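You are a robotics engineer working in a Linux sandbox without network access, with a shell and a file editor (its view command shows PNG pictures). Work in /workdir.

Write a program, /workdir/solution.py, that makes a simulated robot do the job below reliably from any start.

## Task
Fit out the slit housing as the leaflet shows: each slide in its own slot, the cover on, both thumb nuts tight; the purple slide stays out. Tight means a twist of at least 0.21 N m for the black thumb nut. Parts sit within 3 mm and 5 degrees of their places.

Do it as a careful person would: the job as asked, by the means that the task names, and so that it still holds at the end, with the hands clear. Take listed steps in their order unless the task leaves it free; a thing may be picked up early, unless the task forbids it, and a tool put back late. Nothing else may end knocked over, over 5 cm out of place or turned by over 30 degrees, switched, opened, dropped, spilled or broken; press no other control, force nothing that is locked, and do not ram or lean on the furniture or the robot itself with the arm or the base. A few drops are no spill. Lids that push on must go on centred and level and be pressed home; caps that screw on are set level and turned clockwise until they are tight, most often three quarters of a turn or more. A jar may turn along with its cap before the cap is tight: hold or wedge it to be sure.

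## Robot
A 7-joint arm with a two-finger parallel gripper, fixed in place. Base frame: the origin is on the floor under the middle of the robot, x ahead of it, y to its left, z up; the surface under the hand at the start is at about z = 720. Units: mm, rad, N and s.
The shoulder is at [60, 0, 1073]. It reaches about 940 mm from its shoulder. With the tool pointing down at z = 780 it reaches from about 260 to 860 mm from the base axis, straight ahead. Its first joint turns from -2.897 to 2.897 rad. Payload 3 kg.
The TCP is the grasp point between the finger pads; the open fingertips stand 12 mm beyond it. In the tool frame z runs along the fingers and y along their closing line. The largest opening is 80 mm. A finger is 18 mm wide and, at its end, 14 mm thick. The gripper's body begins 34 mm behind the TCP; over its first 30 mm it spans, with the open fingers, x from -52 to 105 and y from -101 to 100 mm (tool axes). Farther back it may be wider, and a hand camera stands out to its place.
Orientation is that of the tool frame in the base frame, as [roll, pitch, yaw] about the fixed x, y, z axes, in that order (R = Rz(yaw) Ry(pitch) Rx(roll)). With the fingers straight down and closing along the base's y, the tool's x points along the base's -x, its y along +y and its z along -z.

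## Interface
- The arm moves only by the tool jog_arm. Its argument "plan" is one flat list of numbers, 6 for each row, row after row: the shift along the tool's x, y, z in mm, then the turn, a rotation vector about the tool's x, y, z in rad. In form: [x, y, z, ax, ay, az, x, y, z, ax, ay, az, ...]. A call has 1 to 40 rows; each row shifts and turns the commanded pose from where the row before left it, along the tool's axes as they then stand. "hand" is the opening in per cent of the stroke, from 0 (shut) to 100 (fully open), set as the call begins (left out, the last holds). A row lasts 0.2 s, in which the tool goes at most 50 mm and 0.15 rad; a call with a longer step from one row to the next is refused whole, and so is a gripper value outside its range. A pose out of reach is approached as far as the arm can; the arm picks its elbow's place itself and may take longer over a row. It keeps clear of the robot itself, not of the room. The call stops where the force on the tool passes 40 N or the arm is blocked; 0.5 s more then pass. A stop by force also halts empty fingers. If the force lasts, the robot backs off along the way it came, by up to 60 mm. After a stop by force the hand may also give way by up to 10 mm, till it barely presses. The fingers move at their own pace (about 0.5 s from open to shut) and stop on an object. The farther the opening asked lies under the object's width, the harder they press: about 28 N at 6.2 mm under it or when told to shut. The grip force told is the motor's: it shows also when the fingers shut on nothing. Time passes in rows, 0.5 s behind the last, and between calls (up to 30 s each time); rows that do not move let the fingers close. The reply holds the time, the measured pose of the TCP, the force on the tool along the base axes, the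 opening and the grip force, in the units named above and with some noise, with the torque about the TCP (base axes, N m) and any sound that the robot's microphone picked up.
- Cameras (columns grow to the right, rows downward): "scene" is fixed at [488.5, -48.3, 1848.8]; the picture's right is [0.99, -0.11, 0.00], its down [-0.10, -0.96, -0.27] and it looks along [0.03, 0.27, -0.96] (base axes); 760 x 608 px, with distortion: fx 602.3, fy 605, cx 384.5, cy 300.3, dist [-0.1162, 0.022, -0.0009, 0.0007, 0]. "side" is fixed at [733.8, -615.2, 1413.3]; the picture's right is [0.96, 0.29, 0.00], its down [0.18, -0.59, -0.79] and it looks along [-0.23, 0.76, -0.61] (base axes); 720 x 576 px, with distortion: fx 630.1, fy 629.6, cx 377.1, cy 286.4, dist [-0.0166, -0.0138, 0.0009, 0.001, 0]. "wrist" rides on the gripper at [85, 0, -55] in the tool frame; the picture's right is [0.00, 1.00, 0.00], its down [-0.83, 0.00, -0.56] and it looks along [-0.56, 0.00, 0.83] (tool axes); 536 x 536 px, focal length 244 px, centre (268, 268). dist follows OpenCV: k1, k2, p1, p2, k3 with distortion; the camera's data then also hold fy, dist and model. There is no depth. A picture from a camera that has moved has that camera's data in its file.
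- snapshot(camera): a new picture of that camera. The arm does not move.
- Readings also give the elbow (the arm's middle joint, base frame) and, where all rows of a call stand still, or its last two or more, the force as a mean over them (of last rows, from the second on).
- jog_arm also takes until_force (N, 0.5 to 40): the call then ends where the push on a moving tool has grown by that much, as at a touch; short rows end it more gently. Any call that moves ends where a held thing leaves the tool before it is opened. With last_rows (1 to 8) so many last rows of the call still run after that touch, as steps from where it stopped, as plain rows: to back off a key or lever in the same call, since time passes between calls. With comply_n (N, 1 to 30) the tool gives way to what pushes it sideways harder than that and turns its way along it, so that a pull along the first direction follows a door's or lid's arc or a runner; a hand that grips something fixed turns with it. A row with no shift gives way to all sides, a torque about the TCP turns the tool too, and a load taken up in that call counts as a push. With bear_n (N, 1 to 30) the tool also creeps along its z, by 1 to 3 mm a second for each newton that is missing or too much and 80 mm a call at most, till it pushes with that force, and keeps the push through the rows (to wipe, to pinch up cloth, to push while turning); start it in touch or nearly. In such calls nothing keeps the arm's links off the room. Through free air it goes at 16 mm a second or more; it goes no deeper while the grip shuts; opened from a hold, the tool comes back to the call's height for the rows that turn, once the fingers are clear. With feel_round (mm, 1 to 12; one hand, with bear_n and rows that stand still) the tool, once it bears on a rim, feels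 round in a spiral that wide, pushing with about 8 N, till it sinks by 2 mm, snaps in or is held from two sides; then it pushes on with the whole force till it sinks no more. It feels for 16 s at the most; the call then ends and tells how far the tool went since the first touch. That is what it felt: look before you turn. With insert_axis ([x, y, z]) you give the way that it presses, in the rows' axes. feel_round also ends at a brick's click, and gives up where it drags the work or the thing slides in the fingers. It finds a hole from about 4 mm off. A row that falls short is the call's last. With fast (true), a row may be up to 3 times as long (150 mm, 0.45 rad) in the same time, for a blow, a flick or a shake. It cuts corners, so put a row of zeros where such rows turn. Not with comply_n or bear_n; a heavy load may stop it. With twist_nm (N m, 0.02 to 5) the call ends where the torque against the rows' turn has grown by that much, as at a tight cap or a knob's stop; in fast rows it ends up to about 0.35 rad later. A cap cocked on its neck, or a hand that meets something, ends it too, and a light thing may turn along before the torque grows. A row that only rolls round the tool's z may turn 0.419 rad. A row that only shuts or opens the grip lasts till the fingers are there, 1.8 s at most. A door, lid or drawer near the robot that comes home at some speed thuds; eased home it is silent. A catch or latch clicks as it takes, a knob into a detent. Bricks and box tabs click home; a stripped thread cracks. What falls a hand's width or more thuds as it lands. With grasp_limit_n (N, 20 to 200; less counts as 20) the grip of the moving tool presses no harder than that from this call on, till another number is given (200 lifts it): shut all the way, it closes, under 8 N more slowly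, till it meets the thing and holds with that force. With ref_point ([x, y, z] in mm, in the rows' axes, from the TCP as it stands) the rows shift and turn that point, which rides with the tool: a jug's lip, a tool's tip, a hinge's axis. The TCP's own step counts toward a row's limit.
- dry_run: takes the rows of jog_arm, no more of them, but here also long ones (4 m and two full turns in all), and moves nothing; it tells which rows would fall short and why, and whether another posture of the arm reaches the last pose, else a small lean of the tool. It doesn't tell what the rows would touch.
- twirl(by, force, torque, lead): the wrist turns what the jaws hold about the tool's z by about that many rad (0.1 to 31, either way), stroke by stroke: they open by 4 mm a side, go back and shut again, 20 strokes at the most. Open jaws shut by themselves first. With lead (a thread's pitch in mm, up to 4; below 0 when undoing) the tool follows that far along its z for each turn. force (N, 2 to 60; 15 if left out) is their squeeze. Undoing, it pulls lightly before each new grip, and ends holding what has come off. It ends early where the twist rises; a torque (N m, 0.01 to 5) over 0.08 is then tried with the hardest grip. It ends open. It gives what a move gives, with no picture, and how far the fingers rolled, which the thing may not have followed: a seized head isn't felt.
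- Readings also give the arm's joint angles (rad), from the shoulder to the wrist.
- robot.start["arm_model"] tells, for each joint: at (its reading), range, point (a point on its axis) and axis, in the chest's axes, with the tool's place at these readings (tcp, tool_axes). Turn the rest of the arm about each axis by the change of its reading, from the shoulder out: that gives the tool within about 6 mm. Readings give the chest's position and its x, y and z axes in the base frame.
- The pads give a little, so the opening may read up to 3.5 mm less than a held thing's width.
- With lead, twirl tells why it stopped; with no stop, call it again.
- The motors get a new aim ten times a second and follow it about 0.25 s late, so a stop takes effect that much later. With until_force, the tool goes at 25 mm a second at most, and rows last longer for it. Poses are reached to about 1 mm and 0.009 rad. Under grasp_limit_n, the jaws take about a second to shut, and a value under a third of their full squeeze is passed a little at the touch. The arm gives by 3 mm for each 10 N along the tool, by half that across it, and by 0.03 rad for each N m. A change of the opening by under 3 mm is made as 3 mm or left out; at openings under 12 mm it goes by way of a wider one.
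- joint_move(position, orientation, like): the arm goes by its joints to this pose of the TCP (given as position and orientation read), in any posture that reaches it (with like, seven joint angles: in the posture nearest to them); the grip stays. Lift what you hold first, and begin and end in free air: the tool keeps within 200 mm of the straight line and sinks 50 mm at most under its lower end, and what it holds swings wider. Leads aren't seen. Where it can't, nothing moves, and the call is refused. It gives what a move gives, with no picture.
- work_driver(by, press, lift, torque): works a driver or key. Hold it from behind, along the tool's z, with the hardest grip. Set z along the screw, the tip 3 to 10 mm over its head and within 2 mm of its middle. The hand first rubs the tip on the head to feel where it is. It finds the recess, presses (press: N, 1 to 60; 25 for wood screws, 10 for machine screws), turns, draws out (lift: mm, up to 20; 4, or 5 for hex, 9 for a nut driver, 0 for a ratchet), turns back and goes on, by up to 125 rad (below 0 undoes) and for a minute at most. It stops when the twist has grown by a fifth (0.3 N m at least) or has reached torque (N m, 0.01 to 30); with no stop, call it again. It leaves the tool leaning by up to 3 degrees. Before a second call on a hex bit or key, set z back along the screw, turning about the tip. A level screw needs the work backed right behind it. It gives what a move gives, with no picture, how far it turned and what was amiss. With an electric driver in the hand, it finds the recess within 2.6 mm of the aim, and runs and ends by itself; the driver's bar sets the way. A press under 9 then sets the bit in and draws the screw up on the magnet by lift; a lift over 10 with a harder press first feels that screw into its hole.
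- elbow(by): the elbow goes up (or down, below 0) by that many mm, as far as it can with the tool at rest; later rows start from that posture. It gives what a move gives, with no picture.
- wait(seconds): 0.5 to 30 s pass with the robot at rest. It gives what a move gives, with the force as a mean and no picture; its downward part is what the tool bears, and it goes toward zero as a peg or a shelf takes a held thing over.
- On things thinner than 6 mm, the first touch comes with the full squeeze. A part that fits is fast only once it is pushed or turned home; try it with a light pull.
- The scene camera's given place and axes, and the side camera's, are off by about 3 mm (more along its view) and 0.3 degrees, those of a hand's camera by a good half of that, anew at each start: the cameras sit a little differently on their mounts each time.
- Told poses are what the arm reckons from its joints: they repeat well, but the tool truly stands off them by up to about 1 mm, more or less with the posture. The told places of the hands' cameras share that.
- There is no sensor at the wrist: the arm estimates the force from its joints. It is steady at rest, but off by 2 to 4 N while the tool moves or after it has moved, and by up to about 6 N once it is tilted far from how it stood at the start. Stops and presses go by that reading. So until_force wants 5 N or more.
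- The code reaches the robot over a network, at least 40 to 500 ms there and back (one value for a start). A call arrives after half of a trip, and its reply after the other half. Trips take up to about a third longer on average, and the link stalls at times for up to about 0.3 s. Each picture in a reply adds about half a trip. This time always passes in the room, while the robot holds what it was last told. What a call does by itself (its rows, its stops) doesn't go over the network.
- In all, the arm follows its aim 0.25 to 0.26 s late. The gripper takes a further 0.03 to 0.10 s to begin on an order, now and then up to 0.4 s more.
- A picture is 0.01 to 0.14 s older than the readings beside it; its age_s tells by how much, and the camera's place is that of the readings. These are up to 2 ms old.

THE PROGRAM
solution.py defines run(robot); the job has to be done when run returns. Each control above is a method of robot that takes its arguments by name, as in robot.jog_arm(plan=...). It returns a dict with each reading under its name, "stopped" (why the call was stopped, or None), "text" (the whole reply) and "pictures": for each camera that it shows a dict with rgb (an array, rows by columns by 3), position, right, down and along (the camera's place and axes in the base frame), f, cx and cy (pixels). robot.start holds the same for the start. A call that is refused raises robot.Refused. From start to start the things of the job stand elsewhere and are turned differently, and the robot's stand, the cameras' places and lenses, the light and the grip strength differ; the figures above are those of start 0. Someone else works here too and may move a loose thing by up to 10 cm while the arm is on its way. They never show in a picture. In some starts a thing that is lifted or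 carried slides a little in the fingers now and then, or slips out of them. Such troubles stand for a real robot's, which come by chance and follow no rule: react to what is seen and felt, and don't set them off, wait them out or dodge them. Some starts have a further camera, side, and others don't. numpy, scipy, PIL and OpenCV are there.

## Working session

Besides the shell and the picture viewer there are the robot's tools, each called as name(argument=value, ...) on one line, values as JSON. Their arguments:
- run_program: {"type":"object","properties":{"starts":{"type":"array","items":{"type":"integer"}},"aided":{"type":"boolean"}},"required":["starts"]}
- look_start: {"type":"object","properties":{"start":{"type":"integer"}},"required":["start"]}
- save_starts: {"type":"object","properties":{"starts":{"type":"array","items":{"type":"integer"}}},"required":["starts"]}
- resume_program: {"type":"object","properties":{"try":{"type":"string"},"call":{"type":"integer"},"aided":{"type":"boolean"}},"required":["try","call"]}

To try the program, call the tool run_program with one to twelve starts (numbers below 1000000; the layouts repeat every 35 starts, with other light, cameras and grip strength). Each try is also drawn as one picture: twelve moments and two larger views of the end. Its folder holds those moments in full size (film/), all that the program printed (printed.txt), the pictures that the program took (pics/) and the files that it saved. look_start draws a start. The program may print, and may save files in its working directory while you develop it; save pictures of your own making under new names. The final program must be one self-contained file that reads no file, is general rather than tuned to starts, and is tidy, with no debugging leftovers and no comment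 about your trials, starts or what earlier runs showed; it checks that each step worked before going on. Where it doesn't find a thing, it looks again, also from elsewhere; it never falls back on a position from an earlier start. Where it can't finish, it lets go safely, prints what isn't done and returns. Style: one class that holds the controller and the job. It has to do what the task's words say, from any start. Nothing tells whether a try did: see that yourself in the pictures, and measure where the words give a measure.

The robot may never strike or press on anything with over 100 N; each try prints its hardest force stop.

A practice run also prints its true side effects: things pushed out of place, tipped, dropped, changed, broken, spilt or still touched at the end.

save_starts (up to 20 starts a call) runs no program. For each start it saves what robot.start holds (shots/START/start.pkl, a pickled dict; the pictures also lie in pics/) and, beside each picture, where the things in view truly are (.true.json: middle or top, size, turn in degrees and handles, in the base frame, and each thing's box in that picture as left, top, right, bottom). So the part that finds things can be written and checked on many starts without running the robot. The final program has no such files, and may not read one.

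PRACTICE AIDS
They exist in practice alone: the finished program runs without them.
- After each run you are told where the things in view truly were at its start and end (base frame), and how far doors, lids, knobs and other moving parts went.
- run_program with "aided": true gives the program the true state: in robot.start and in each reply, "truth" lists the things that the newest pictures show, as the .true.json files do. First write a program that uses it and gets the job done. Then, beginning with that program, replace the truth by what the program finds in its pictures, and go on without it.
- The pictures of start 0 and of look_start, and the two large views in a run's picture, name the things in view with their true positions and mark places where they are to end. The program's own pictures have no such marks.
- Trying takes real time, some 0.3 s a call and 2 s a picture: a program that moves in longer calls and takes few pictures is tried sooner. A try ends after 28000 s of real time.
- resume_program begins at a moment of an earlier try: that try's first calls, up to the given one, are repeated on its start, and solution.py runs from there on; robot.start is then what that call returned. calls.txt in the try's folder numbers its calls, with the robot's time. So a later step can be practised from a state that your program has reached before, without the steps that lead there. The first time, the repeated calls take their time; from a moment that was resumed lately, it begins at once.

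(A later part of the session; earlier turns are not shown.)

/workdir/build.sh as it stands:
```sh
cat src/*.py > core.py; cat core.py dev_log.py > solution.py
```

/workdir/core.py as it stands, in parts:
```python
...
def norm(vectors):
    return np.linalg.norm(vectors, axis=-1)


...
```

```bash
cd /workdir && cat mkresume.py; ls runs/041_start57; grep -h -A3 "INSERT .nut" runs/04[01]*/dev.txt | grep stop | sed 's/ \+/ /g' | awk '{print $6,$7,$8,$(NF-1)}' | sort -k4 -n | tr '\n' ';' | cut -c1-1500; echo; grep -h "sinks" runs/04[01]*/dev.txt | cut -d' ' -f4- | tr '\n' ';'
```

```text
# mkresume.py RUN CALL [extra.py]: solution.py that goes on from the snapshot at this call
from off import *
import sys,base64,os
S=loadall(rundir(sys.argv[1])+'/states.pkl'); s=[s for s in S if s['call']<=int(sys.argv[2])][-1]; print('resume at',s['call'],s['tag'])
os.system('sh build.sh')
open('solution.py','a').write(f'''
def resumed(robot):
    import base64
    st = pickle.loads(base64.b64decode({base64.b64encode(pickle.dumps(s['state']))!r}))
    j = object.__new__(_J); j.__dict__.update(st); j.robot = Counted(robot); j.views = []; j.postures = {{}}; _job.append(j)
    j.note(j.robot.wait(seconds=0.5))
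    _J.bare = lambda j, p: (lambda q: (q[...,0]>-500)&(q[...,0]<540)&(q[...,1]>-135)&(q[...,1]<255))(place(invert(j.bench), p))
    return j
def run(robot):
    j = resumed(robot)
    for name in [n for n in j.places if n not in j.done]:
        if not j.persist(j.install, name, tries=8): break
        j.done.append(name)
    say('END', len(j.done))
'''+(open(sys.argv[3]).read() if len(sys.argv)>3 else ''))
calls.txt
dev.txt
film
film.png
marks.pkl
pics
printed.txt
solution.py
states.pkl
10: the force 800.9;10: touch 801.1 801.1;9: touch 802.5 802.5;9: touch 803.2 803.2;9: touch 803.4 803.4;9: touch 803.6 803.6;9: touch 803.9 803.9;11: touch 804.5 804.5;9: touch 804.5 804.5;10: touch 804.6 804.6;11: touch 804.6 804.6;8: touch 804.6 804.6;9: touch 804.6 804.6;10: touch 804.7 804.7;8: touch 804.7 804.7;9: touch 804.8 804.8;11: touch 804.9 804.9;10: touch 805.2 805.2;10: touch 805.3 805.3;9: touch 805.3 805.3;9: touch 805.4 805.4;10: touch 805.5 805.5;9: touch 805.5 805.5;8: touch 805.6 805.6;9: touch 805.9 805.9;9: touch 806.0 806.0;10: touch 806.1 806.1;9: touch 806.7 806.7;8: touch 807.0 807.0;11: touch 807.6 807.6;10: touch 807.8 807.8;7: touch 807.8 807.8;8: touch 807.8 807.8;9: touch 807.8 807.8;8: touch 808.0 808.0;10: touch 808.1 808.1;11: touch 808.1 808.1;10: touch 808.7 808.7;7: the force 808.8;9: touch 811.4 811.4;13: touch 812.9 812.9;10: touch 813.5 813.5;13: touch 813.5 813.5;held thing left 814.2;10: touch 814.6 814.6;10: touch 814.9 814.9;9: touch 816.0 816.0;held thing left 842.0;

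sinks True [0.1, 0.0, 0.0] [-2.5, 0.1, 1.7];sinks True [-2.5, -1.3, -3.8] [-1.1, 1.9, 2.1];sinks True [0.1, 0.0, -0.2] [2.5, 0.2, -1.5];sinks True [2.4, -2.4, -3.5] [1.7, 2.6, 1.7];sinks True [0.7, 0.7, -0.2] [-0.1, 1.3, 0.7];sinks True [0.2, 0.3, -1.0] [1.4, 1.2, 1.3];sinks False [0.3, -0.7, -1.3] [-3.9, 3.2, 10.9];sinks True [-1.6, 2.0, -2.1] [0.6, -2.4, 0.3];sinks True [-2.1, -1.8, -2.8] [0.3, -0.8, 1.6];sinks True [-0.8, -2.0, -1.8] [0.0, 0.9, 1.7];sinks True [0.8, -0.4, 0.0] [-1.3, 1.3, 1.8];sinks True [0.0, 0.0, 0.0] [0.0, 0.2, -0.3];sinks True [0.0, 0.0, -0.1] [-0.7, -0.2, 0.3];sinks True [0.1, 0.0, -0.4] [0.5, -0.3, 0.7];sinks True [0.5, -0.1, -0.5] [0.7, -0.3, -0.9];sinks True [0.1, 1.4, -0.4] [0.0, 1.8, 0.3];sinks False [0.6, -0.9, -2.1] [-2.6, 4.0, 9.2];sinks True [-0.1, -1.9, -1.6] [-0.7, 1.5, -0.1];sinks True [0.0, -1.3, -1.1] [-1.1, 0.0, -0.9];sinks True [0.0, 0.0, 0.0] [-1.5, -1.2, 0.0];sinks True [0.0, 0.0, 0.0] [0.1, 0.3, 3.1];sinks True [0.7, 2.2, -3.5] [-0.1, -2.5, 0.8];sinks True [0.1, -1.2, -0.7] [-0.6, 0.6, 0.6];sinks True [0.1, 0.4, -1.8] [-0.8, 0.0, 0.9];sinks True [1.9, 2.2, -3.3] [1.4, -0.5, 3.0];sinks True [-0.2, -2.0, -1.1] [1.0, -1.4, -0.6];sinks True [-0.9, -0.1, 0.2] [2.6, -0.1, 1.1];sinks True [0.0, 0.0, 0.0] [2.0, -0.3, 1.7];sinks True [0.6, 2.3, -2.8] [0.3, -0.6, 0.7];sinks True [1.9, -0.3, -2.2] [-2.3, 1.0, 2.7];sinks True [0.0, 0.0, 0.0] [2.9, 0.6, 1.5];sinks True [0.5, 2.7, -3.5] [-0.6, 1.4, 2.5];sinks True [2.4, -0.3, -3.2] [-0.1, 1.5, 1.8];sinks True [0.1, 0.1, -0.1] [0.8, 1.5, 0.5];sinks True [0.0, 0.1, -0.2] [2.9, 1.0, -0.4];sinks True [0.1, 0.1, -0.2] [0.7, -1.2, 2.0];sinks True [0.0, 0.0, 0.0] [1.1, -1.3, 0.5];sinks True [2.8, -2.3, -2.7] [-0.8, -1.0, 2.0];sinks True [1.1, -0.9, -0.6] [0.3, -1.8, 0.7];sinks True [3.0, 0.4, -1.5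] [-0.6, -1.7, 0.7];sinks True [0.0, -1.0, -2.0] [1.1, -0.4, -1.8];sinks True [1.3, -2.8, -2.0] [1.6, 1.5, -0.1];sinks True [-1.1, 0.4, -1.5] [1.0, -0.8, -0.5];sinks True [0.1, -0.2, -0.4] [-1.3, -0.6, -2.8];sinks True [0.0, 0.0, 0.0] [1.7, 1.0, 1.3];sinks True [0.0, 0.0, -0.1] [1.4, -1.2, 2.2];sinks True [0.0, 0.1, 0.0] [0.8, -0.5, 0.6];sinks True [1.2, -2.9, -3.5] [1.8, 0.3, 2.6];
```

```bash
cd /workdir && cat > solution.py <<'E'
import numpy as np
from scipy.spatial.transform import Rotation
def nut(r): return [(np.round(t['centre'],2).tolist(), t['tilt']) for t in r.get('truth') or [] if 'nut' in t['name'] and t['centre'][2]>760]
def run(robot):
    r=robot.start
    print(r['position'], r['orientation'], r['ft_force'], nut(r))
    R=Rotation.from_euler('xyz',r['orientation']).as_matrix()
    d=-R[2]*1.16
    r=robot.jog_arm(plan=[*map(float,d),0,0,0]*16, until_force=6.0)
    print(r['text'], nut(r))
    r=robot.snapshot(camera='wrist'); print(nut(r))
E
```

```text
(no output)
```

resume_program(try="041_start57", call=442, aided=true)

```text
start 57: the program ran to its end; ended at 764 s after 2 calls; force stops 2, the hardest at 102 N; side effects: op nut0 is still touched; picture: runs/042_start57/film.png
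truly, at the start (base frame, mm): yellow attenuator slide middle [482.0, 46.0, 727.0], turned 0.0 degrees; green nickel filter slide middle [607.0, 31.0, 728.0], turned -174.0 degrees; red divergence slit slide middle [647.0, 324.0, 725.0], turned -67.0 degrees; blue beam mask slide middle [443.0, 6.0, 725.0], turned 152.0 degrees; white scatter slit slide middle [463.0, 245.0, 725.0], turned 64.0 degrees; brass foil cassette middle [678.0, 160.0, 749.0], turned 166.0 degrees; brass foil cassette middle [457.0, 136.0, 749.0], turned -34.0 degrees; slotted cover middle [605.0, -439.0, 737.0], turned 15.0 degrees; black thumb nut middle [479.0, -129.0, 733.0], turned 74.0 degrees; black thumb nut middle [434.0, -236.0, 733.0], turned 35.0 degrees; purple pinhole slide middle [545.0, 241.0, 759.0], turned -90.0 degrees; slide block middle [545.0, 225.0, 736.0], turned -90.0 degrees
truly, at the end (base frame, mm): yellow attenuator slide middle [545.0, -32.0, 766.0], turned 90.0 degrees; green nickel filter slide middle [544.0, -56.0, 766.0], turned 90.0 degrees; red divergence slit slide middle [545.0, -80.0, 766.0], turned 90.0 degrees; blue beam mask slide middle [545.0, -104.0, 766.0], turned 90.0 degrees; white scatter slit slide middle [545.0, -128.0, 766.0], turned 90.0 degrees; brass foil cassette middle [546.0, 0.0, 766.0], turned -90.0 degrees; brass foil cassette middle [545.0, -161.0, 766.0], turned -90.0 degrees; slotted cover middle [545.0, -81.0, 773.0], turned 90.0 degrees; black thumb nut middle [545.0, 48.0, 797.0], turned 120.0 degrees; black thumb nut middle [434.0, -236.0, 733.0], turned 35.0 degrees; slide block middle [545.0, 225.0, 736.0], turned -90.0 degrees; purple pinhole slide middle [545.0, 241.0, 759.0], turned -90.0 degrees; leaflet middle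 [739.0, -110.0, 853.0], turned -90.0 degrees
[542.4, 47.6, 811.5] [3.136, -0.007, -2.356] [1.4, -2.0, 0.7] [([543.0, 48.0, 807.0], 0)]
clock: 763.9
position: [543.5, 46.9, 800.6]
orientation: [3.138, -0.007, -2.356]
ft_force: [3.4, -1.1, -0.6]
wrist_torque: [0.06, 0.22, 0.18]
width: 27.1
gripper_force: 26.0
joint angles: [0.082, 0.36, 0.012, 2.428, -0.017, 0.363, -0.675]
elbow: [248.1, 16.0, 1340.0]
joints allow a turn about the tool's z of: [3.491, -3.665]
chest position: [-0.1, 0.2, 1072.9]
chest axes: [[1.0, 0.0, -0.0001], [0.0, 1.0, 0.0], [0.0001, 0.0, 1.0]]
stops so far: 2, the hardest at 102 N
stopped in row 10: the force on the tool passed its limit at 102 N (the readings are from after the stop); the commanded pose is now the measured one [([545.0, 48.0, 797.0], 0)]
[([545.0, 48.0, 797.0], 0)]
```

```bash
cd /workdir && cat > solution.py <<'E'
import numpy as np
from scipy.spatial.transform import Rotation
def nut(r): return [(np.round(t['centre'],2).tolist(), t['tilt']) for t in r.get('truth') or [] if 'nut' in t['name'] and t['centre'][2]>760]
def show(r): print(r['position'], r['ft_force'], r['wrist_torque'], r['width'], r['gripper_force'], nut(r), (r['stopped'] or '')[:70])
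def run(robot):
    r=robot.start
    R=Rotation.from_euler('xyz',r['orientation']).as_matrix()
    d=-R[2]
    show(robot.jog_arm(plan=[*map(float,d),0,0,0]*5))
    for i in range(16):
        r=robot.jog_arm(plan=[*map(float,d*0.25),0,0,0]*2); show(r)
        if r['stopped']: break
E
```

```text
(no output)
```

resume_program(try="041_start57", call=442, aided=true)

```text
start 57: the program ran to its end; ended at 775 s after 11 calls; force stops 1, the hardest at 112 N; side effects: op nut0 is still touched; picture: runs/043_start57/film.png
truly, at the start (base frame, mm): yellow attenuator slide middle [482.0, 46.0, 727.0], turned 0.0 degrees; green nickel filter slide middle [607.0, 31.0, 728.0], turned -174.0 degrees; red divergence slit slide middle [647.0, 324.0, 725.0], turned -67.0 degrees; blue beam mask slide middle [443.0, 6.0, 725.0], turned 152.0 degrees; white scatter slit slide middle [463.0, 245.0, 725.0], turned 64.0 degrees; brass foil cassette middle [678.0, 160.0, 749.0], turned 166.0 degrees; brass foil cassette middle [457.0, 136.0, 749.0], turned -34.0 degrees; slotted cover middle [605.0, -439.0, 737.0], turned 15.0 degrees; black thumb nut middle [479.0, -129.0, 733.0], turned 74.0 degrees; black thumb nut middle [434.0, -236.0, 733.0], turned 35.0 degrees; purple pinhole slide middle [545.0, 241.0, 759.0], turned -90.0 degrees; slide block middle [545.0, 225.0, 736.0], turned -90.0 degrees
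truly, at the end (base frame, mm): yellow attenuator slide middle [545.0, -32.0, 766.0], turned 90.0 degrees; green nickel filter slide middle [544.0, -56.0, 766.0], turned 90.0 degrees; red divergence slit slide middle [545.0, -80.0, 766.0], turned 90.0 degrees; blue beam mask slide middle [545.0, -104.0, 766.0], turned 90.0 degrees; white scatter slit slide middle [545.0, -128.0, 766.0], turned 90.0 degrees; brass foil cassette middle [546.0, 0.0, 766.0], turned -90.0 degrees; brass foil cassette middle [545.0, -161.0, 766.0], turned -90.0 degrees; slotted cover middle [545.0, -81.0, 773.0], turned 90.0 degrees; black thumb nut middle [545.0, 48.0, 797.0], turned 119.0 degrees; black thumb nut middle [434.0, -236.0, 733.0], turned 35.0 degrees; slide block middle [545.0, 225.0, 736.0], turned -90.0 degrees; purple pinhole slide middle [545.0, 241.0, 759.0], turned -90.0 degrees; leaflet middle [739.0, -110.0, 853.0], turned -90.0 degrees
[542.5, 47.5, 806.2] [1.7, -1.9, 1.4] [0.16, 0.11, 0.11] 27.1 26.0 [([543.0, 48.0, 801.0], 0)] 
[542.4, 47.5, 806.2] [1.7, -1.8, 1.3] [0.17, 0.11, 0.1] 27.1 26.1 [([543.0, 48.0, 801.0], 0)] 
[542.1, 47.4, 804.9] [1.8, -1.8, 1.4] [0.13, 0.17, 0.1] 27.1 26.2 [([543.0, 48.0, 800.0], 0)] 
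[542.1, 47.5, 805.0] [1.9, -1.6, 1.4] [0.11, 0.19, 0.09] 27.1 26.6 [([543.0, 48.0, 800.0], 0)] 
[542.1, 47.5, 805.0] [2.0, -1.5, 1.2] [0.1, 0.19, 0.1] 27.1 26.4 [([543.0, 48.0, 800.0], 0)] 
[542.6, 47.6, 804.0] [2.6, -1.2, 2.1] [0.12, 0.27, 0.08] 27.1 26.1 [([543.0, 48.0, 799.0], 0)] 
[542.6, 47.6, 804.0] [3.0, -1.0, 2.0] [0.11, 0.26, 0.07] 27.1 26.0 [([543.0, 48.0, 799.0], 0)] 
[543.0, 47.6, 803.6] [3.2, -1.0, 3.2] [0.16, 0.2, 0.07] 27.1 26.5 [([544.0, 48.0, 799.0], 0)] 
[542.8, 47.6, 803.7] [3.3, -1.0, 4.2] [0.15, 0.21, 0.07] 27.1 26.3 [([544.0, 48.0, 799.0], 0)] 
[542.8, 47.6, 803.8] [3.2, -0.9, 4.2] [0.15, 0.18, 0.06] 27.1 26.4 [([544.0, 48.0, 799.0], 0)] 
[543.3, 46.7, 800.5] [2.8, -1.1, 0.2] [0.19, 0.24, -0.07] 27.1 26.2 [([545.0, 48.0, 797.0], 0)] stopped in row 2: the force on the tool passed its limit at 112 N (the
```

```bash
cd /workdir && cat > x_head.py <<'E'
import numpy as np
from scipy.spatial.transform import Rotation
def nut(r): return [(np.round(t['centre'],2).tolist(), t['tilt'], t['yaw']) for t in r.get('truth') or [] if 'nut' in t['name'] and t['centre'][2]>760]
def show(r): print(r['position'], r['ft_force'], r['width'], r['gripper_force'], nut(r), (r['stopped'] or '')[:70], r.get('the tool went since the first touch')); return r
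def run(robot):
    R=Rotation.from_euler('xyz',robot.start['orientation']).as_matrix()
    def go(x,y,z,n=1,**k): return show(robot.jog_arm(plan=[*map(float,np.array([x,y,z])@R/n),0,0,0]*n,**k))
E
(cat x_head.py; cat <<'E'
    go(0,0,-3,3)
    go(0,0,0,2,bear_n=8,feel_round=4)
E
) > solution.py
```

```text
(no output)
```

resume_program(try="041_start57", call=442, aided=true)

```text
start 57: the program ran to its end; ended at 769 s after 2 calls; force stops 0; side effects: op nut0 is still touched; picture: runs/044_start57/film.png
truly, at the start (base frame, mm): yellow attenuator slide middle [482.0, 46.0, 727.0], turned 0.0 degrees; green nickel filter slide middle [607.0, 31.0, 728.0], turned -174.0 degrees; red divergence slit slide middle [647.0, 324.0, 725.0], turned -67.0 degrees; blue beam mask slide middle [443.0, 6.0, 725.0], turned 152.0 degrees; white scatter slit slide middle [463.0, 245.0, 725.0], turned 64.0 degrees; brass foil cassette middle [678.0, 160.0, 749.0], turned 166.0 degrees; brass foil cassette middle [457.0, 136.0, 749.0], turned -34.0 degrees; slotted cover middle [605.0, -439.0, 737.0], turned 15.0 degrees; black thumb nut middle [479.0, -129.0, 733.0], turned 74.0 degrees; black thumb nut middle [434.0, -236.0, 733.0], turned 35.0 degrees; purple pinhole slide middle [545.0, 241.0, 759.0], turned -90.0 degrees; slide block middle [545.0, 225.0, 736.0], turned -90.0 degrees
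truly, at the end (base frame, mm): yellow attenuator slide middle [545.0, -32.0, 766.0], turned 90.0 degrees; green nickel filter slide middle [544.0, -56.0, 766.0], turned 90.0 degrees; red divergence slit slide middle [545.0, -80.0, 766.0], turned 90.0 degrees; blue beam mask slide middle [545.0, -104.0, 766.0], turned 90.0 degrees; white scatter slit slide middle [545.0, -128.0, 766.0], turned 90.0 degrees; brass foil cassette middle [546.0, 0.0, 766.0], turned -90.0 degrees; brass foil cassette middle [545.0, -161.0, 766.0], turned -90.0 degrees; slotted cover middle [545.0, -81.0, 773.0], turned 90.0 degrees; black thumb nut middle [545.0, 48.0, 797.0], turned 120.0 degrees; black thumb nut middle [434.0, -236.0, 733.0], turned 35.0 degrees; slide block middle [545.0, 225.0, 736.0], turned -90.0 degrees; purple pinhole slide middle [545.0, 241.0, 759.0], turned -90.0 degrees; leaflet middle [739.0, -110.0, 853.0], turned -90.0 degrees
[542.5, 47.5, 808.1] [2.1, -1.9, 0.5] 27.1 26.0 [([543.0, 48.0, 803.0], 0, 120.0)]  None
[543.7, 47.2, 801.8] [1.5, -0.7, 1.0] 27.1 26.5 [([545.0, 48.0, 797.0], 0, 120.0)] stopped in row 2: it sank and bears again, or is held from two sides;  [0.0, 0.0, 0.0]
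```

```bash
cd /workdir && (cat x_head.py; cat <<'E'
    go(0,0,0,3,hand=0,grasp_limit_n=20)
    go(0,0,-18.5,16,until_force=6)
E
) > solution.py
```

```text
(no output)
```

resume_program(try="041_start57", call=442, aided=true)

```text
start 57: the program ran to its end; ended at 767 s after 2 calls; force stops 0; side effects: op nut0 is still touched; picture: runs/045_start57/film.png
truly, at the start (base frame, mm): yellow attenuator slide middle [482.0, 46.0, 727.0], turned 0.0 degrees; green nickel filter slide middle [607.0, 31.0, 728.0], turned -174.0 degrees; red divergence slit slide middle [647.0, 324.0, 725.0], turned -67.0 degrees; blue beam mask slide middle [443.0, 6.0, 725.0], turned 152.0 degrees; white scatter slit slide middle [463.0, 245.0, 725.0], turned 64.0 degrees; brass foil cassette middle [678.0, 160.0, 749.0], turned 166.0 degrees; brass foil cassette middle [457.0, 136.0, 749.0], turned -34.0 degrees; slotted cover middle [605.0, -439.0, 737.0], turned 15.0 degrees; black thumb nut middle [479.0, -129.0, 733.0], turned 74.0 degrees; black thumb nut middle [434.0, -236.0, 733.0], turned 35.0 degrees; purple pinhole slide middle [545.0, 241.0, 759.0], turned -90.0 degrees; slide block middle [545.0, 225.0, 736.0], turned -90.0 degrees
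truly, at the end (base frame, mm): yellow attenuator slide middle [545.0, -32.0, 766.0], turned 90.0 degrees; green nickel filter slide middle [544.0, -56.0, 766.0], turned 90.0 degrees; red divergence slit slide middle [545.0, -80.0, 766.0], turned 90.0 degrees; blue beam mask slide middle [545.0, -104.0, 766.0], turned 90.0 degrees; white scatter slit slide middle [545.0, -128.0, 766.0], turned 90.0 degrees; brass foil cassette middle [546.0, 0.0, 766.0], turned -90.0 degrees; brass foil cassette middle [545.0, -161.0, 766.0], turned -90.0 degrees; slotted cover middle [545.0, -81.0, 773.0], turned 90.0 degrees; black thumb nut middle [545.0, 48.0, 798.0], turned 120.0 degrees; black thumb nut middle [434.0, -236.0, 733.0], turned 35.0 degrees; slide block middle [545.0, 225.0, 736.0], turned -90.0 degrees; purple pinhole slide middle [545.0, 241.0, 759.0], turned -90.0 degrees; leaflet middle [739.0, -110.0, 853.0], turned -90.0 degrees
[542.5, 47.6, 811.3] [1.5, -2.0, 0.6] 27.1 21.7 [([543.0, 48.0, 807.0], 0, 120.0)]  None
[543.0, 46.4, 794.9] [4.0, -3.2, -0.9] 27.1 20.4 [([545.0, 48.0, 797.0], 0, 120.0)] stopped in row 15: the force on the tool changed by as much as was ask None
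```

```bash
cd /workdir && cat > x_head.py <<'E'
import numpy as np,re
from scipy.spatial.transform import Rotation
def nut(r): return [t['centre'] for t in r.get('truth') or [] if 'nut' in t['name'] and t['centre'][2]>760]
S={}
def run(robot):
    S['r']=robot.start; S['aim']=np.array(robot.start['position'])
    R=Rotation.from_euler('xyz',robot.start['orientation']).as_matrix()
    f=open('x.txt','w')
    def go(x,y,z,n=1,**k):
        r=S['r']=robot.jog_arm(plan=[*map(float,np.array([x,y,z])@R/n),0,0,0]*n,**k)
        S['aim']=np.array(r['position']) if r['stopped'] else S['aim']+(x,y,z); return r
    def to(p,n=2):
        go(*(p-S['aim']),n)
        for _ in range(2):
            e=p-np.array(S['r']['position'])
            if np.linalg.norm(e)>.3: go(*e)
    def stop(r):
        m=re.search(r'limit at (\d+)',r['stopped'] or ''); return m.group(1)+'N' if m else '-' if not r['stopped'] else 'sank' if 'sank' in r['stopped'] else 't'
    C=np.array([543.9,47.0,802.0])
    def regrip(g):
        go(0,0,0,3,hand=50); to(C); go(0,0,0,3,hand=0,grasp_limit_n=g); r=go(0,0,10,8,until_force=20); return stop(r),nut(r)
    go(0,0,-3,3); go(0,0,0,2,bear_n=8,feel_round=4)
E
(cat x_head.py; cat <<'E'
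    for g in (32,20):
        for rad in (0,1.2,2.0):
            for a in np.arange(0,360,60 if rad else 180):
                s=regrip(g); to(C+(rad*np.cos(np.radians(a)),rad*np.sin(np.radians(a)),9.5))
                r=go(0,0,-18.5,16,until_force=6)
                print(g,rad,a,s,stop(r),np.round(r['position']-C,1),nut(r),file=f,flush=True)
                if nut(r) and nut(r)[0][2]>798: go(0,0,0,2,bear_n=8,feel_round=4)
E
) > solution.py
```

```text
(no output)
```

resume_program(try="041_start57", call=442, aided=true)

```text
start 57: the program ran to its end; ended at 1238 s after 287 calls; force stops 1, the hardest at 95 N; side effects: op nut0 is still touched; picture: runs/046_start57/film.png
truly, at the start (base frame, mm): yellow attenuator slide middle [482.0, 46.0, 727.0], turned 0.0 degrees; green nickel filter slide middle [607.0, 31.0, 728.0], turned -174.0 degrees; red divergence slit slide middle [647.0, 324.0, 725.0], turned -67.0 degrees; blue beam mask slide middle [443.0, 6.0, 725.0], turned 152.0 degrees; white scatter slit slide middle [463.0, 245.0, 725.0], turned 64.0 degrees; brass foil cassette middle [678.0, 160.0, 749.0], turned 166.0 degrees; brass foil cassette middle [457.0, 136.0, 749.0], turned -34.0 degrees; slotted cover middle [605.0, -439.0, 737.0], turned 15.0 degrees; black thumb nut middle [479.0, -129.0, 733.0], turned 74.0 degrees; black thumb nut middle [434.0, -236.0, 733.0], turned 35.0 degrees; purple pinhole slide middle [545.0, 241.0, 759.0], turned -90.0 degrees; slide block middle [545.0, 225.0, 736.0], turned -90.0 degrees
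truly, at the end (base frame, mm): yellow attenuator slide middle [545.0, -32.0, 766.0], turned 90.0 degrees; green nickel filter slide middle [544.0, -56.0, 766.0], turned 90.0 degrees; red divergence slit slide middle [545.0, -80.0, 766.0], turned 90.0 degrees; blue beam mask slide middle [545.0, -104.0, 766.0], turned 90.0 degrees; white scatter slit slide middle [545.0, -128.0, 766.0], turned 90.0 degrees; brass foil cassette middle [546.0, 0.0, 766.0], turned -90.0 degrees; brass foil cassette middle [545.0, -161.0, 766.0], turned -90.0 degrees; slotted cover middle [545.0, -81.0, 773.0], turned 90.0 degrees; black thumb nut middle [545.0, 48.0, 797.0], turned 119.0 degrees; black thumb nut middle [434.0, -236.0, 733.0], turned 35.0 degrees; slide block middle [545.0, 225.0, 736.0], turned -90.0 degrees; purple pinhole slide middle [545.0, 241.0, 759.0], turned -90.0 degrees; leaflet middle [739.0, -110.0, 853.0], turned -90.0 degrees
```

```bash
cd /workdir && cat runs/046*/x.txt
```

```text
32 0 0 ('-', [[545.0, 47.0, 807.0]]) t [0.1 0.5 0.5] [[545.0, 48.0, 797.0]]
32 0 180 ('-', [[545.0, 49.0, 807.0]]) t [-0.5 -0.2  0. ] [[545.0, 48.0, 797.0]]
32 1.2 0 ('-', [[545.0, 48.0, 807.0]]) t [2.1 0.  3.6] [[547.0, 48.0, 800.0]]
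32 1.2 60 ('-', [[544.0, 48.0, 806.0]]) t [0.  0.5 0.3] [[545.0, 48.0, 797.0]]
32 1.2 120 ('-', [[545.0, 48.0, 806.0]]) t [0.  0.6 1.7] [[545.0, 48.0, 797.0]]
32 1.2 180 ('-', [[546.0, 47.0, 807.0]]) t [-0.8 -0.2  0.2] [[545.0, 48.0, 797.0]]
32 1.2 240 ('-', [[545.0, 48.0, 806.0]]) t [-1.3 -0.9  1.6] [[545.0, 48.0, 797.0]]
32 1.2 300 ('-', [[545.0, 47.0, 806.0]]) t [ 1.4 -0.3  1.9] [[546.0, 47.0, 799.0]]
32 2.0 0 ('-', [[545.0, 48.0, 805.0]]) t [3.1 0.7 4.2] [[549.0, 49.0, 800.0]]
32 2.0 60 ('-', [[546.0, 47.0, 806.0]]) t [1.  1.3 3.6] [[546.0, 49.0, 799.0]]
32 2.0 120 ('-', [[545.0, 48.0, 806.0]]) t [-0.7  1.   2. ] [[545.0, 49.0, 799.0]]
32 2.0 180 ('-', [[546.0, 48.0, 806.0]]) t [-0.9 -0.5  1. ] [[545.0, 48.0, 797.0]]
32 2.0 240 ('-', [[545.0, 47.0, 806.0]]) t [-0.8 -2.3  3.8] [[544.0, 45.0, 800.0]]
32 2.0 300 ('-', [[545.0, 48.0, 807.0]]) t [ 0.5 -0.9  1.8] [[546.0, 47.0, 799.0]]
20 0 0 ('-', [[545.0, 48.0, 807.0]]) t [0.3 0.6 0. ] [[545.0, 48.0, 797.0]]
20 0 180 ('-', [[545.0, 48.0, 806.0]]) t [-0.1  0.3  1.6] [[545.0, 48.0, 797.0]]
20 1.2 0 ('-', [[545.0, 48.0, 807.0]]) t [0.1 0.4 1.3] [[545.0, 48.0, 797.0]]
20 1.2 60 ('-', [[545.0, 48.0, 806.0]]) t [0.2 0.6 1. ] [[545.0, 48.0, 797.0]]
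20 1.2 120 ('-', [[545.0, 48.0, 806.0]]) t [-0.1  0.2  0.9] [[545.0, 48.0, 797.0]]
20 1.2 180 ('-', [[545.0, 48.0, 806.0]]) t [-0.8 -0.3  1. ] [[545.0, 48.0, 797.0]]
20 1.2 240 ('-', [[545.0, 47.0, 806.0]]) t [-1.1 -0.5  1.2] [[545.0, 48.0, 797.0]]
20 1.2 300 ('-', [[545.0, 48.0, 806.0]]) t [0.  0.3 1.4] [[545.0, 48.0, 797.0]]
20 2.0 0 ('-', [[545.0, 48.0, 806.0]]) t [1.1 0.  2.3] [[546.0, 48.0, 799.0]]
20 2.0 60 ('-', [[545.0, 48.0, 806.0]]) t [1.3 1.2 3. ] [[546.0, 49.0, 799.0]]
20 2.0 120 ('-', [[545.0, 48.0, 806.0]]) t [-0.3  0.2  2.2] [[545.0, 48.0, 797.0]]
20 2.0 180 ('-', [[545.0, 47.0, 806.0]]) t [-0.3  0.3  1.9] [[545.0, 48.0, 797.0]]
20 2.0 240 ('-', [[545.0, 48.0, 806.0]]) t [-0.9 -0.9  0.9] [[545.0, 48.0, 797.0]]
20 2.0 300 ('-', [[546.0, 48.0, 806.0]]) t [ 0.8 -0.5  2.5] [[546.0, 47.0, 799.0]]
```

```bash
cd /workdir && python3 - <<'E'
s=open('x_head.py').read()
a="        S['aim']=np.array(r['position']) if"
n=s.replace(a,"        if 'limit at' in (r['stopped'] or ''): print('   FORCE',np.round([x,y,z],1),k,r['position'],r['width'],r['stopped'][:70],file=f,flush=True)\n"+a)
open('x_head.py','w').write(n)
t=open('solution.py').read().replace(s,n); open('solution.py','w').write(t)
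E
```

```text
(no output)
```

resume_program(try="041_start57", call=442, aided=true)

```text
start 57: the program ran to its end; ended at 1281 s after 293 calls; force stops 1, the hardest at 95 N; side effects: op nut0 is still touched; picture: runs/047_start57/film.png
truly, at the start (base frame, mm): yellow attenuator slide middle [482.0, 46.0, 727.0], turned 0.0 degrees; green nickel filter slide middle [607.0, 31.0, 728.0], turned -174.0 degrees; red divergence slit slide middle [647.0, 324.0, 725.0], turned -67.0 degrees; blue beam mask slide middle [443.0, 6.0, 725.0], turned 152.0 degrees; white scatter slit slide middle [463.0, 245.0, 725.0], turned 64.0 degrees; brass foil cassette middle [678.0, 160.0, 749.0], turned 166.0 degrees; brass foil cassette middle [457.0, 136.0, 749.0], turned -34.0 degrees; slotted cover middle [605.0, -439.0, 737.0], turned 15.0 degrees; black thumb nut middle [479.0, -129.0, 733.0], turned 74.0 degrees; black thumb nut middle [434.0, -236.0, 733.0], turned 35.0 degrees; purple pinhole slide middle [545.0, 241.0, 759.0], turned -90.0 degrees; slide block middle [545.0, 225.0, 736.0], turned -90.0 degrees
truly, at the end (base frame, mm): yellow attenuator slide middle [545.0, -32.0, 766.0], turned 90.0 degrees; green nickel filter slide middle [544.0, -56.0, 766.0], turned 90.0 degrees; red divergence slit slide middle [545.0, -80.0, 766.0], turned 90.0 degrees; blue beam mask slide middle [545.0, -104.0, 766.0], turned 90.0 degrees; white scatter slit slide middle [545.0, -128.0, 766.0], turned 90.0 degrees; brass foil cassette middle [546.0, 0.0, 766.0], turned -90.0 degrees; brass foil cassette middle [545.0, -161.0, 766.0], turned -90.0 degrees; slotted cover middle [545.0, -81.0, 773.0], turned 90.0 degrees; black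 thumb nut middle [545.0, 48.0, 797.0], turned 118.0 degrees; black thumb nut middle [434.0, -236.0, 733.0], turned 35.0 degrees; slide block middle [545.0, 225.0, 736.0], turned -90.0 degrees; purple pinhole slide middle [545.0, 241.0, 759.0], turned -90.0 degrees; leaflet middle [739.0, -110.0, 853.0], turned -90.0 degrees
```

```bash
cd /workdir && grep -B1 -A1 FORCE runs/047*/x.txt
```

```text
32 2.0 60 ('-', [[546.0, 47.0, 806.0]]) t [1.  1.3 3.6] [[546.0, 49.0, 799.0]]
   FORCE [0 0 0] {'bear_n': 8, 'feel_round': 4} [544.1, 47.6, 805.5] 26.7 stopped in row 2: the force on the tool passed its limit at 95 N (the 
32 2.0 120 ('-', [[545.0, 48.0, 806.0]]) t [-0.7  1.   2. ] [[545.0, 49.0, 799.0]]
```

```bash
cd /workdir && (cat x_head.py; cat <<'E'
    rng=np.random.default_rng(1)
    def rot(v,n=2): S['r']=robot.jog_arm(plan=[0,0,0,*map(float,np.array(v)/n)]*n)
    for i in range(260):
        g=(32,20)[i%2]; rad=rng.uniform(0.5,2.6); a=rng.uniform(0,6.28); y=rng.uniform(0,0.6); t=np.r_[rng.normal(0,0.015,2),0]
        go(0,0,0,3,hand=50); rot([0,0,y]); to(C); go(0,0,0,3,hand=0,grasp_limit_n=g); r=go(0,0,10,5,until_force=20)
        if r['stopped'] or not nut(r) or nut(r)[0][2]<803: print('stuck',r['stopped'],nut(r),file=f); break
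        rot([0,0,-y]); rot(t,1)
        to(C+(rad*np.cos(a),rad*np.sin(a),9.5))
        r=go(0,0,-18.5,16,until_force=6); s=stop(r)
        r=go(0,0,0,2,bear_n=8,feel_round=4)
        if nut(r) and nut(r)[0][2]>798:
            go(0,0,4,2); to(C+(0,0,7)); r=go(0,0,0,2,bear_n=8,feel_round=4); s+=' again'
        print(g,round(rad,1),round(a,1),s,stop(r),np.round(r['position']-C,1),nut(r),file=f,flush=True)
        go(0,0,0,3,hand=50)
        rot(Rotation.from_matrix(Rotation.from_euler('xyz',S['r']['orientation']).as_matrix().T@R).as_rotvec(),2)
E
) > solution.py
```

```text
(no output)
```

resume_program(try="041_start57", call=442, aided=true)

```text
start 57: the program ran to its end; ended at 1119 s after 199 calls; force stops 0; side effects: op nut0 is still touched; picture: runs/048_start57/film.png
truly, at the start (base frame, mm): yellow attenuator slide middle [482.0, 46.0, 727.0], turned 0.0 degrees; green nickel filter slide middle [607.0, 31.0, 728.0], turned -174.0 degrees; red divergence slit slide middle [647.0, 324.0, 725.0], turned -67.0 degrees; blue beam mask slide middle [443.0, 6.0, 725.0], turned 152.0 degrees; white scatter slit slide middle [463.0, 245.0, 725.0], turned 64.0 degrees; brass foil cassette middle [678.0, 160.0, 749.0], turned 166.0 degrees; brass foil cassette middle [457.0, 136.0, 749.0], turned -34.0 degrees; slotted cover middle [605.0, -439.0, 737.0], turned 15.0 degrees; black thumb nut middle [479.0, -129.0, 733.0], turned 74.0 degrees; black thumb nut middle [434.0, -236.0, 733.0], turned 35.0 degrees; purple pinhole slide middle [545.0, 241.0, 759.0], turned -90.0 degrees; slide block middle [545.0, 225.0, 736.0], turned -90.0 degrees
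truly, at the end (base frame, mm): yellow attenuator slide middle [545.0, -32.0, 766.0], turned 90.0 degrees; green nickel filter slide middle [544.0, -56.0, 766.0], turned 90.0 degrees; red divergence slit slide middle [545.0, -80.0, 766.0], turned 90.0 degrees; blue beam mask slide middle [545.0, -104.0, 766.0], turned 90.0 degrees; white scatter slit slide middle [545.0, -128.0, 766.0], turned 90.0 degrees; brass foil cassette middle [546.0, 0.0, 766.0], turned -90.0 degrees; brass foil cassette middle [545.0, -161.0, 766.0], turned -90.0 degrees; slotted cover middle [545.0, -81.0, 773.0], turned 90.0 degrees; black thumb nut middle [545.0, 48.0, 797.0], turned -61.0 degrees; black thumb nut middle [434.0, -236.0, 733.0], turned 35.0 degrees; slide block middle [545.0, 225.0, 736.0], turned -90.0 degrees; purple pinhole slide middle [545.0, 241.0, 759.0], turned -90.0 degrees; leaflet middle [739.0, -110.0, 853.0], turned -90.0 degrees
```

```bash
cd /workdir && wc -l runs/048*/x.txt; grep -A1 FORCE runs/048*/x.txt; tail -3 runs/048*/x.txt; awk '{print $1,$4,$5}' runs/048*/x.txt | sort | uniq -c
```

```text
13 runs/048_start57/x.txt
32 2.2 1.2 t sank [ 1.   1.5 -0.1] [[545.0, 48.0, 797.0]]
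20 2.3 5.4 t sank [-0.1  0.2  1.2] [[545.0, 48.0, 797.0]]
stuck stopped in row 5: the force on the tool changed by as much as was asked; the commanded pose now lies on the row's line, as far along as the tool got [[545.0, 48.0, 797.0]]
      6 20 t sank
      2 32 t -
      4 32 t sank
      1 stuck row 5:
```

```bash
cd /workdir && python3 - <<'E'
t=open('solution.py').read()
t=t.replace("y=rng.uniform(0,0.6)","y=rng.uniform(0.3,0.8)").replace("grasp_limit_n=g); r=go(0,0,10,5,until_force=20)\n        if","grasp_limit_n=g); rot([0,0,-y]); r=go(0,0,10,5,until_force=20)\n        if").replace("file=f); break\n        rot([0,0,-y]); rot(t,1)","file=f); S['n']=S.get('n',0)+1\n        if S.get('n',0)>25 or not nut(r): break\n        if r['stopped']: continue\n        rot(t,1)")
open('solution.py','w').write(t)
E
tail -18 solution.py | head -9
```

```text
    go(0,0,-3,3); go(0,0,0,2,bear_n=8,feel_round=4)
    rng=np.random.default_rng(1)
    def rot(v,n=2): S['r']=robot.jog_arm(plan=[0,0,0,*map(float,np.array(v)/n)]*n)
    for i in range(260):
        g=(32,20)[i%2]; rad=rng.uniform(0.5,2.6); a=rng.uniform(0,6.28); y=rng.uniform(0.3,0.8); t=np.r_[rng.normal(0,0.015,2),0]
        go(0,0,0,3,hand=50); rot([0,0,y]); to(C); go(0,0,0,3,hand=0,grasp_limit_n=g); rot([0,0,-y]); r=go(0,0,10,5,until_force=20)
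        if r['stopped'] or not nut(r) or nut(r)[0][2]<803: print('stuck',r['stopped'],nut(r),file=f); S['n']=S.get('n',0)+1
        if S.get('n',0)>25 or not nut(r): break
        if r['stopped']: continue
```

resume_program(try="041_start57", call=442, aided=true)

```text
start 57: the program ran to its end; ended at 1967 s after 681 calls; force stops 4, the hardest at 52 N; side effects: op nut0 on the floor; picture: runs/049_start57/film.png
truly, at the start (base frame, mm): yellow attenuator slide middle [482.0, 46.0, 727.0], turned 0.0 degrees; green nickel filter slide middle [607.0, 31.0, 728.0], turned -174.0 degrees; red divergence slit slide middle [647.0, 324.0, 725.0], turned -67.0 degrees; blue beam mask slide middle [443.0, 6.0, 725.0], turned 152.0 degrees; white scatter slit slide middle [463.0, 245.0, 725.0], turned 64.0 degrees; brass foil cassette middle [678.0, 160.0, 749.0], turned 166.0 degrees; brass foil cassette middle [457.0, 136.0, 749.0], turned -34.0 degrees; slotted cover middle [605.0, -439.0, 737.0], turned 15.0 degrees; black thumb nut middle [479.0, -129.0, 733.0], turned 74.0 degrees; black thumb nut middle [434.0, -236.0, 733.0], turned 35.0 degrees; purple pinhole slide middle [545.0, 241.0, 759.0], turned -90.0 degrees; slide block middle [545.0, 225.0, 736.0], turned -90.0 degrees
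truly, at the end (base frame, mm): yellow attenuator slide middle [545.0, -32.0, 766.0], turned 90.0 degrees; green nickel filter slide middle [544.0, -56.0, 766.0], turned 90.0 degrees; red divergence slit slide middle [545.0, -80.0, 766.0], turned 90.0 degrees; blue beam mask slide middle [545.0, -104.0, 766.0], turned 90.0 degrees; white scatter slit slide middle [545.0, -128.0, 766.0], turned 90.0 degrees; brass foil cassette middle [546.0, 1.0, 766.0], turned -90.0 degrees; brass foil cassette middle [545.0, -161.0, 766.0], turned -90.0 degrees; slotted cover middle [545.0, -81.0, 773.0], turned 90.0 degrees; black thumb nut middle [545.0, 879.0, 14.0], turned -114.0 degrees; black thumb nut middle [434.0, -236.0, 733.0], turned 35.0 degrees; slide block middle [545.0, 225.0, 736.0], turned -90.0 degrees; purple pinhole slide middle [545.0, 241.0, 759.0], turned -90.0 degrees; leaflet middle [739.0, -110.0, 853.0], turned -90.0 degrees
```

```bash
cd /workdir && wc -l runs/049*/x.txt; grep -A1 FORCE runs/049*/x.txt; tail -3 runs/049*/x.txt; awk '{print $1,$4,$5}' runs/049*/x.txt | sort | uniq -c
```

```text
54 runs/049_start57/x.txt
   FORCE [0 0 0] {'bear_n': 8, 'feel_round': 4} [538.6, 48.4, 799.5] 2.6 stopped in row 2: the force on the tool passed its limit at 47 N (the 
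20 1.8 5.1 t 47N [-5.3  1.4 -2.5] [[520.0, 25.0, 790.0]]
--
   FORCE [0 0 0] {'bear_n': 8, 'feel_round': 4} [538.7, 51.3, 799.6] 0.0 stopped in row 2: the force on the tool passed its limit at 52 N (the 
32 0.6 2.8 t 52N [-5.2  4.3 -2.4] [[520.0, 25.0, 790.0]]
--
   FORCE [0 0 0] {'bear_n': 8, 'feel_round': 4} [543.3, 47.8, 799.2] 0.0 stopped in row 2: the force on the tool passed its limit at 42 N (the 
20 1.0 3.5 t 42N [-0.6  0.8 -2.8] [[520.0, 25.0, 790.0]]
--
   FORCE [0 0 0] {'bear_n': 8, 'feel_round': 4} [542.7, 46.1, 799.4] 0.0 stopped in row 2: the force on the tool passed its limit at 40 N (the 
32 2.3 4.6 t 40N [-1.2 -0.9 -2.6] [[520.0, 25.0, 790.0]]
stuck None [[520.0, 25.0, 790.0]]
32 1.6 3.8 t - [-10.6  -1.3  -2.7] [[519.0, 25.0, 790.0]]
stuck None []
      2 20 t -
      1 20 t 42N
      1 20 t 47N
     17 20 t sank
      1 32 t -
      1 32 t 40N
      1 32 t 52N
     19 32 t sank
      4 FORCE 0] {'bear_n':
      1 stuck  
      5 stuck 25.0, 790.0]]
      1 stuck 28.0, 790.0]]
```

```bash
cd /workdir && cat > y_head.py <<'E'
import numpy as np
from scipy.spatial.transform import Rotation
def nut(r): return [(np.round(t['centre'],2).tolist(), t['tilt'], t['yaw']) for t in r.get('truth') or [] if 'nut' in t['name'] and t['centre'][2]>760]
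def show(r): print(r['position'], r['ft_force'], r['width'], r['gripper_force'], nut(r), (r['stopped'] or '')[:70], r.get('the tool went since the first touch')); return r
def run(robot):
    R=Rotation.from_euler('xyz',robot.start['orientation']).as_matrix()
    def go(x,y,z,n=1,**k): return show(robot.jog_arm(plan=[*map(float,np.array([x,y,z])@R/n),0,0,0]*n,**k))
E
(cat y_head.py; cat <<'E'
    P=np.array(robot.start['position'])
    r=go(0,0,0,3,hand=0,grasp_limit_n=20)
    go(0,0,-6,5)
    for i in range(8):
        r=go(0,0,-0.7,2)
        if nut(r)[0][0][2]<798: break
E
) > solution.py; grep -n "" runs/047*/calls.txt | sed -n '1,3p;440,446p'; grep -n FORCE runs/047*/x.txt
```

```text
1:1 0.2 s snapshot
2:2 3.1 s joint_move
3:3 4.8 s joint_move
440:440 759.0 s jog_arm
441:441 760.2 s jog_arm
442:442 761.2 s jog_arm
443:443 762.6 s jog_arm
444:444 768.8 s jog_arm
445:445 770.4 s jog_arm
446:446 771.6 s jog_arm
11:   FORCE [0 0 0] {'bear_n': 8, 'feel_round': 4} [544.1, 47.6, 805.5] 26.7 stopped in row 2: the force on the tool passed its limit at 95 N (the 
```

resume_program(try="041_start57", call=442, aided=true)

```text
start 57: the program ran to its end; ended at 771 s after 7 calls; force stops 0; side effects: op nut0 is still touched; picture: runs/050_start57/film.png
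truly, at the start (base frame, mm): yellow attenuator slide middle [482.0, 46.0, 727.0], turned 0.0 degrees; green nickel filter slide middle [607.0, 31.0, 728.0], turned -174.0 degrees; red divergence slit slide middle [647.0, 324.0, 725.0], turned -67.0 degrees; blue beam mask slide middle [443.0, 6.0, 725.0], turned 152.0 degrees; white scatter slit slide middle [463.0, 245.0, 725.0], turned 64.0 degrees; brass foil cassette middle [678.0, 160.0, 749.0], turned 166.0 degrees; brass foil cassette middle [457.0, 136.0, 749.0], turned -34.0 degrees; slotted cover middle [605.0, -439.0, 737.0], turned 15.0 degrees; black thumb nut middle [479.0, -129.0, 733.0], turned 74.0 degrees; black thumb nut middle [434.0, -236.0, 733.0], turned 35.0 degrees; purple pinhole slide middle [545.0, 241.0, 759.0], turned -90.0 degrees; slide block middle [545.0, 225.0, 736.0], turned -90.0 degrees
truly, at the end (base frame, mm): yellow attenuator slide middle [545.0, -32.0, 766.0], turned 90.0 degrees; green nickel filter slide middle [544.0, -56.0, 766.0], turned 90.0 degrees; red divergence slit slide middle [545.0, -80.0, 766.0], turned 90.0 degrees; blue beam mask slide middle [545.0, -104.0, 766.0], turned 90.0 degrees; white scatter slit slide middle [545.0, -128.0, 766.0], turned 90.0 degrees; brass foil cassette middle [546.0, 0.0, 766.0], turned -90.0 degrees; brass foil cassette middle [545.0, -161.0, 766.0], turned -90.0 degrees; slotted cover middle [545.0, -81.0, 773.0], turned 90.0 degrees; black thumb nut middle [545.0, 48.0, 797.0], turned 120.0 degrees; black thumb nut middle [434.0, -236.0, 733.0], turned 35.0 degrees; slide block middle [545.0, 225.0, 736.0], turned -90.0 degrees; purple pinhole slide middle [545.0, 241.0, 759.0], turned -90.0 degrees; leaflet middle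 [739.0, -110.0, 853.0], turned -90.0 degrees
[542.5, 47.6, 811.3] [1.5, -2.0, 0.6] 27.1 21.7 [([543.0, 48.0, 807.0], 0, 120.0)]  None
[542.6, 47.4, 805.0] [2.5, -1.9, 1.0] 27.1 21.8 [([543.0, 48.0, 800.0], 0, 120.0)]  None
[542.6, 47.4, 805.0] [2.4, -1.9, 1.0] 27.1 21.9 [([543.0, 48.0, 800.0], 0, 120.0)]  None
[542.7, 47.5, 804.2] [2.5, -2.4, 1.6] 27.1 22.3 [([543.0, 48.0, 799.0], 0, 120.0)]  None
[543.1, 47.6, 803.7] [3.2, -2.1, 2.4] 27.1 22.1 [([544.0, 48.0, 799.0], 0, 120.0)]  None
[543.1, 47.6, 803.8] [3.6, -2.0, 3.6] 27.1 22.3 [([544.0, 48.0, 799.0], 0, 120.0)]  None
[542.9, 46.3, 800.6] [11.0, -2.6, -8.8] 27.1 22.0 [([545.0, 48.0, 797.0], 0, 120.0)]  None
```

```bash
cd /workdir && (cat y_head.py; cat <<'E'
    show(robot.wait(seconds=0.5))
    print([(t['centre'],t['tilt'],t['yaw']) for t in robot.start['truth'] if 'cass' in t['name']])
    r=go(0,0,0,3,hand=26/0.8)
    print(r['text'][-420:])
    print([(t['centre'],t['tilt'],t['yaw']) for t in r['truth'] if 'cass' in t['name']])
    show(robot.wait(seconds=0.5))
E
) > solution.py; grep -B8 -A2 "put_down" runs/040_start55/dev.txt | cut -c1-110
```

```text
[40]  confirm fcas 0.68/0.68 moved 0.4 [-0.1  0.2 -0. ]
[53]   grip 0.52/0.74 (-0.6,-0.2,-0.4|0.1,0.0,-0.1) 
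[53] INSERT fcas lean0 cam+0.0 h0 cost0.0
[58]   housing 0.71/0.71 (0.1,0.4,0.2|-0.0,0.0,0.1)
[58]   grip 0.49/0.68 (0.5,-0.0,0.3|-0.1,-0.0,0.1) 
[60]   caught True (-0.3,-0.6,-0.4|-0.0,-0.0,-0.1)
[61]   grip 0.39/0.75 (0.1,-0.0,-1.0|0.1,4.3,-0.1) 
[61]   caught True (-0.4,3.1,0.7|4.3,0.0,-0.0)
[62]   stop put_down install r 1: the force on the tool passed its limit at 40 N (the rea 782.6 0.01
[70]   housing 0.68/0.68 (0.0,0.1,0.5|0.0,0.0,0.0)
[70]  SITS fcas 0.64/0.64 -0.5
```

resume_program(try="041_start57", call=93, aided=true)

```text
start 57: the program ran to its end; ended at 177 s after 3 calls; force stops 1, the hardest at 40 N; side effects: none; picture: runs/051_start57/film.png
truly, at the start (base frame, mm): yellow attenuator slide middle [482.0, 46.0, 727.0], turned 0.0 degrees; green nickel filter slide middle [607.0, 31.0, 728.0], turned -174.0 degrees; red divergence slit slide middle [647.0, 324.0, 725.0], turned -67.0 degrees; blue beam mask slide middle [443.0, 6.0, 725.0], turned 152.0 degrees; white scatter slit slide middle [463.0, 245.0, 725.0], turned 64.0 degrees; brass foil cassette middle [678.0, 160.0, 749.0], turned 166.0 degrees; brass foil cassette middle [457.0, 136.0, 749.0], turned -34.0 degrees; slotted cover middle [605.0, -439.0, 737.0], turned 15.0 degrees; black thumb nut middle [479.0, -129.0, 733.0], turned 74.0 degrees; black thumb nut middle [434.0, -236.0, 733.0], turned 35.0 degrees; purple pinhole slide middle [545.0, 241.0, 759.0], turned -90.0 degrees; slide block middle [545.0, 225.0, 736.0], turned -90.0 degrees
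truly, at the end (base frame, mm): yellow attenuator slide middle [482.0, 46.0, 727.0], turned 0.0 degrees; green nickel filter slide middle [607.0, 31.0, 728.0], turned -174.0 degrees; red divergence slit slide middle [647.0, 324.0, 725.0], turned -67.0 degrees; blue beam mask slide middle [443.0, 6.0, 725.0], turned 152.0 degrees; white scatter slit slide middle [463.0, 245.0, 725.0], turned 64.0 degrees; brass foil cassette middle [546.0, 0.0, 766.0], turned -90.0 degrees; brass foil cassette middle [545.0, -161.0, 766.0], turned -90.0 degrees; slotted cover middle [605.0, -439.0, 737.0], turned 15.0 degrees; black thumb nut middle [479.0, -129.0, 733.0], turned 74.0 degrees; black thumb nut middle [434.0, -236.0, 733.0], turned 35.0 degrees; leaflet middle [739.0, -110.0, 853.0], turned -90.0 degrees; cover rest middle [605.0, -439.0, 727.0], turned -75.0 degrees; slide block middle [545.0, 225.0, 736.0], turned -90.0 degrees; purple pinhole slide middle [545.0, 241.0, 759.0], turned -90.0 degrees
[545.4, -160.6, 782.3] [2.5, -0.3, 1.5] 11.9 26.6 []  None
[([546.0, 0.0, 766.0], 0, -90.0), ([545.0, -161.0, 766.0], 0, -90.0)]
[545.1, -160.5, 782.3] [1.7, -0.6, 0.7] 26.1 0.0 [] stopped in row 1: the force on the tool passed its limit at 40 N (the  None
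274, 0.454, -0.04, 2.332, 0.049, 0.36, -0.358]
elbow: [264.0, -60.9, 1321.0]
joints allow a turn about the tool's z of: [3.142, -4.014]
chest position: [-0.1, 0.2, 1072.9]
chest axes: [[1.0, 0.0, 0.0], [0.0, 1.0, 0.0], [0.0, 0.0, 1.0]]
stops so far: 1, the hardest at 40 N
stopped in row 1: the force on the tool passed its limit at 40 N (the readings are from after the stop); the commanded pose is now the measured one
[([546.0, 0.0, 766.0], 0, -90.0), ([545.0, -161.0, 766.0], 0, -90.0)]
[545.2, -160.5, 782.4] [1.6, -0.5, 0.8] 26.1 0.0 []  None
```

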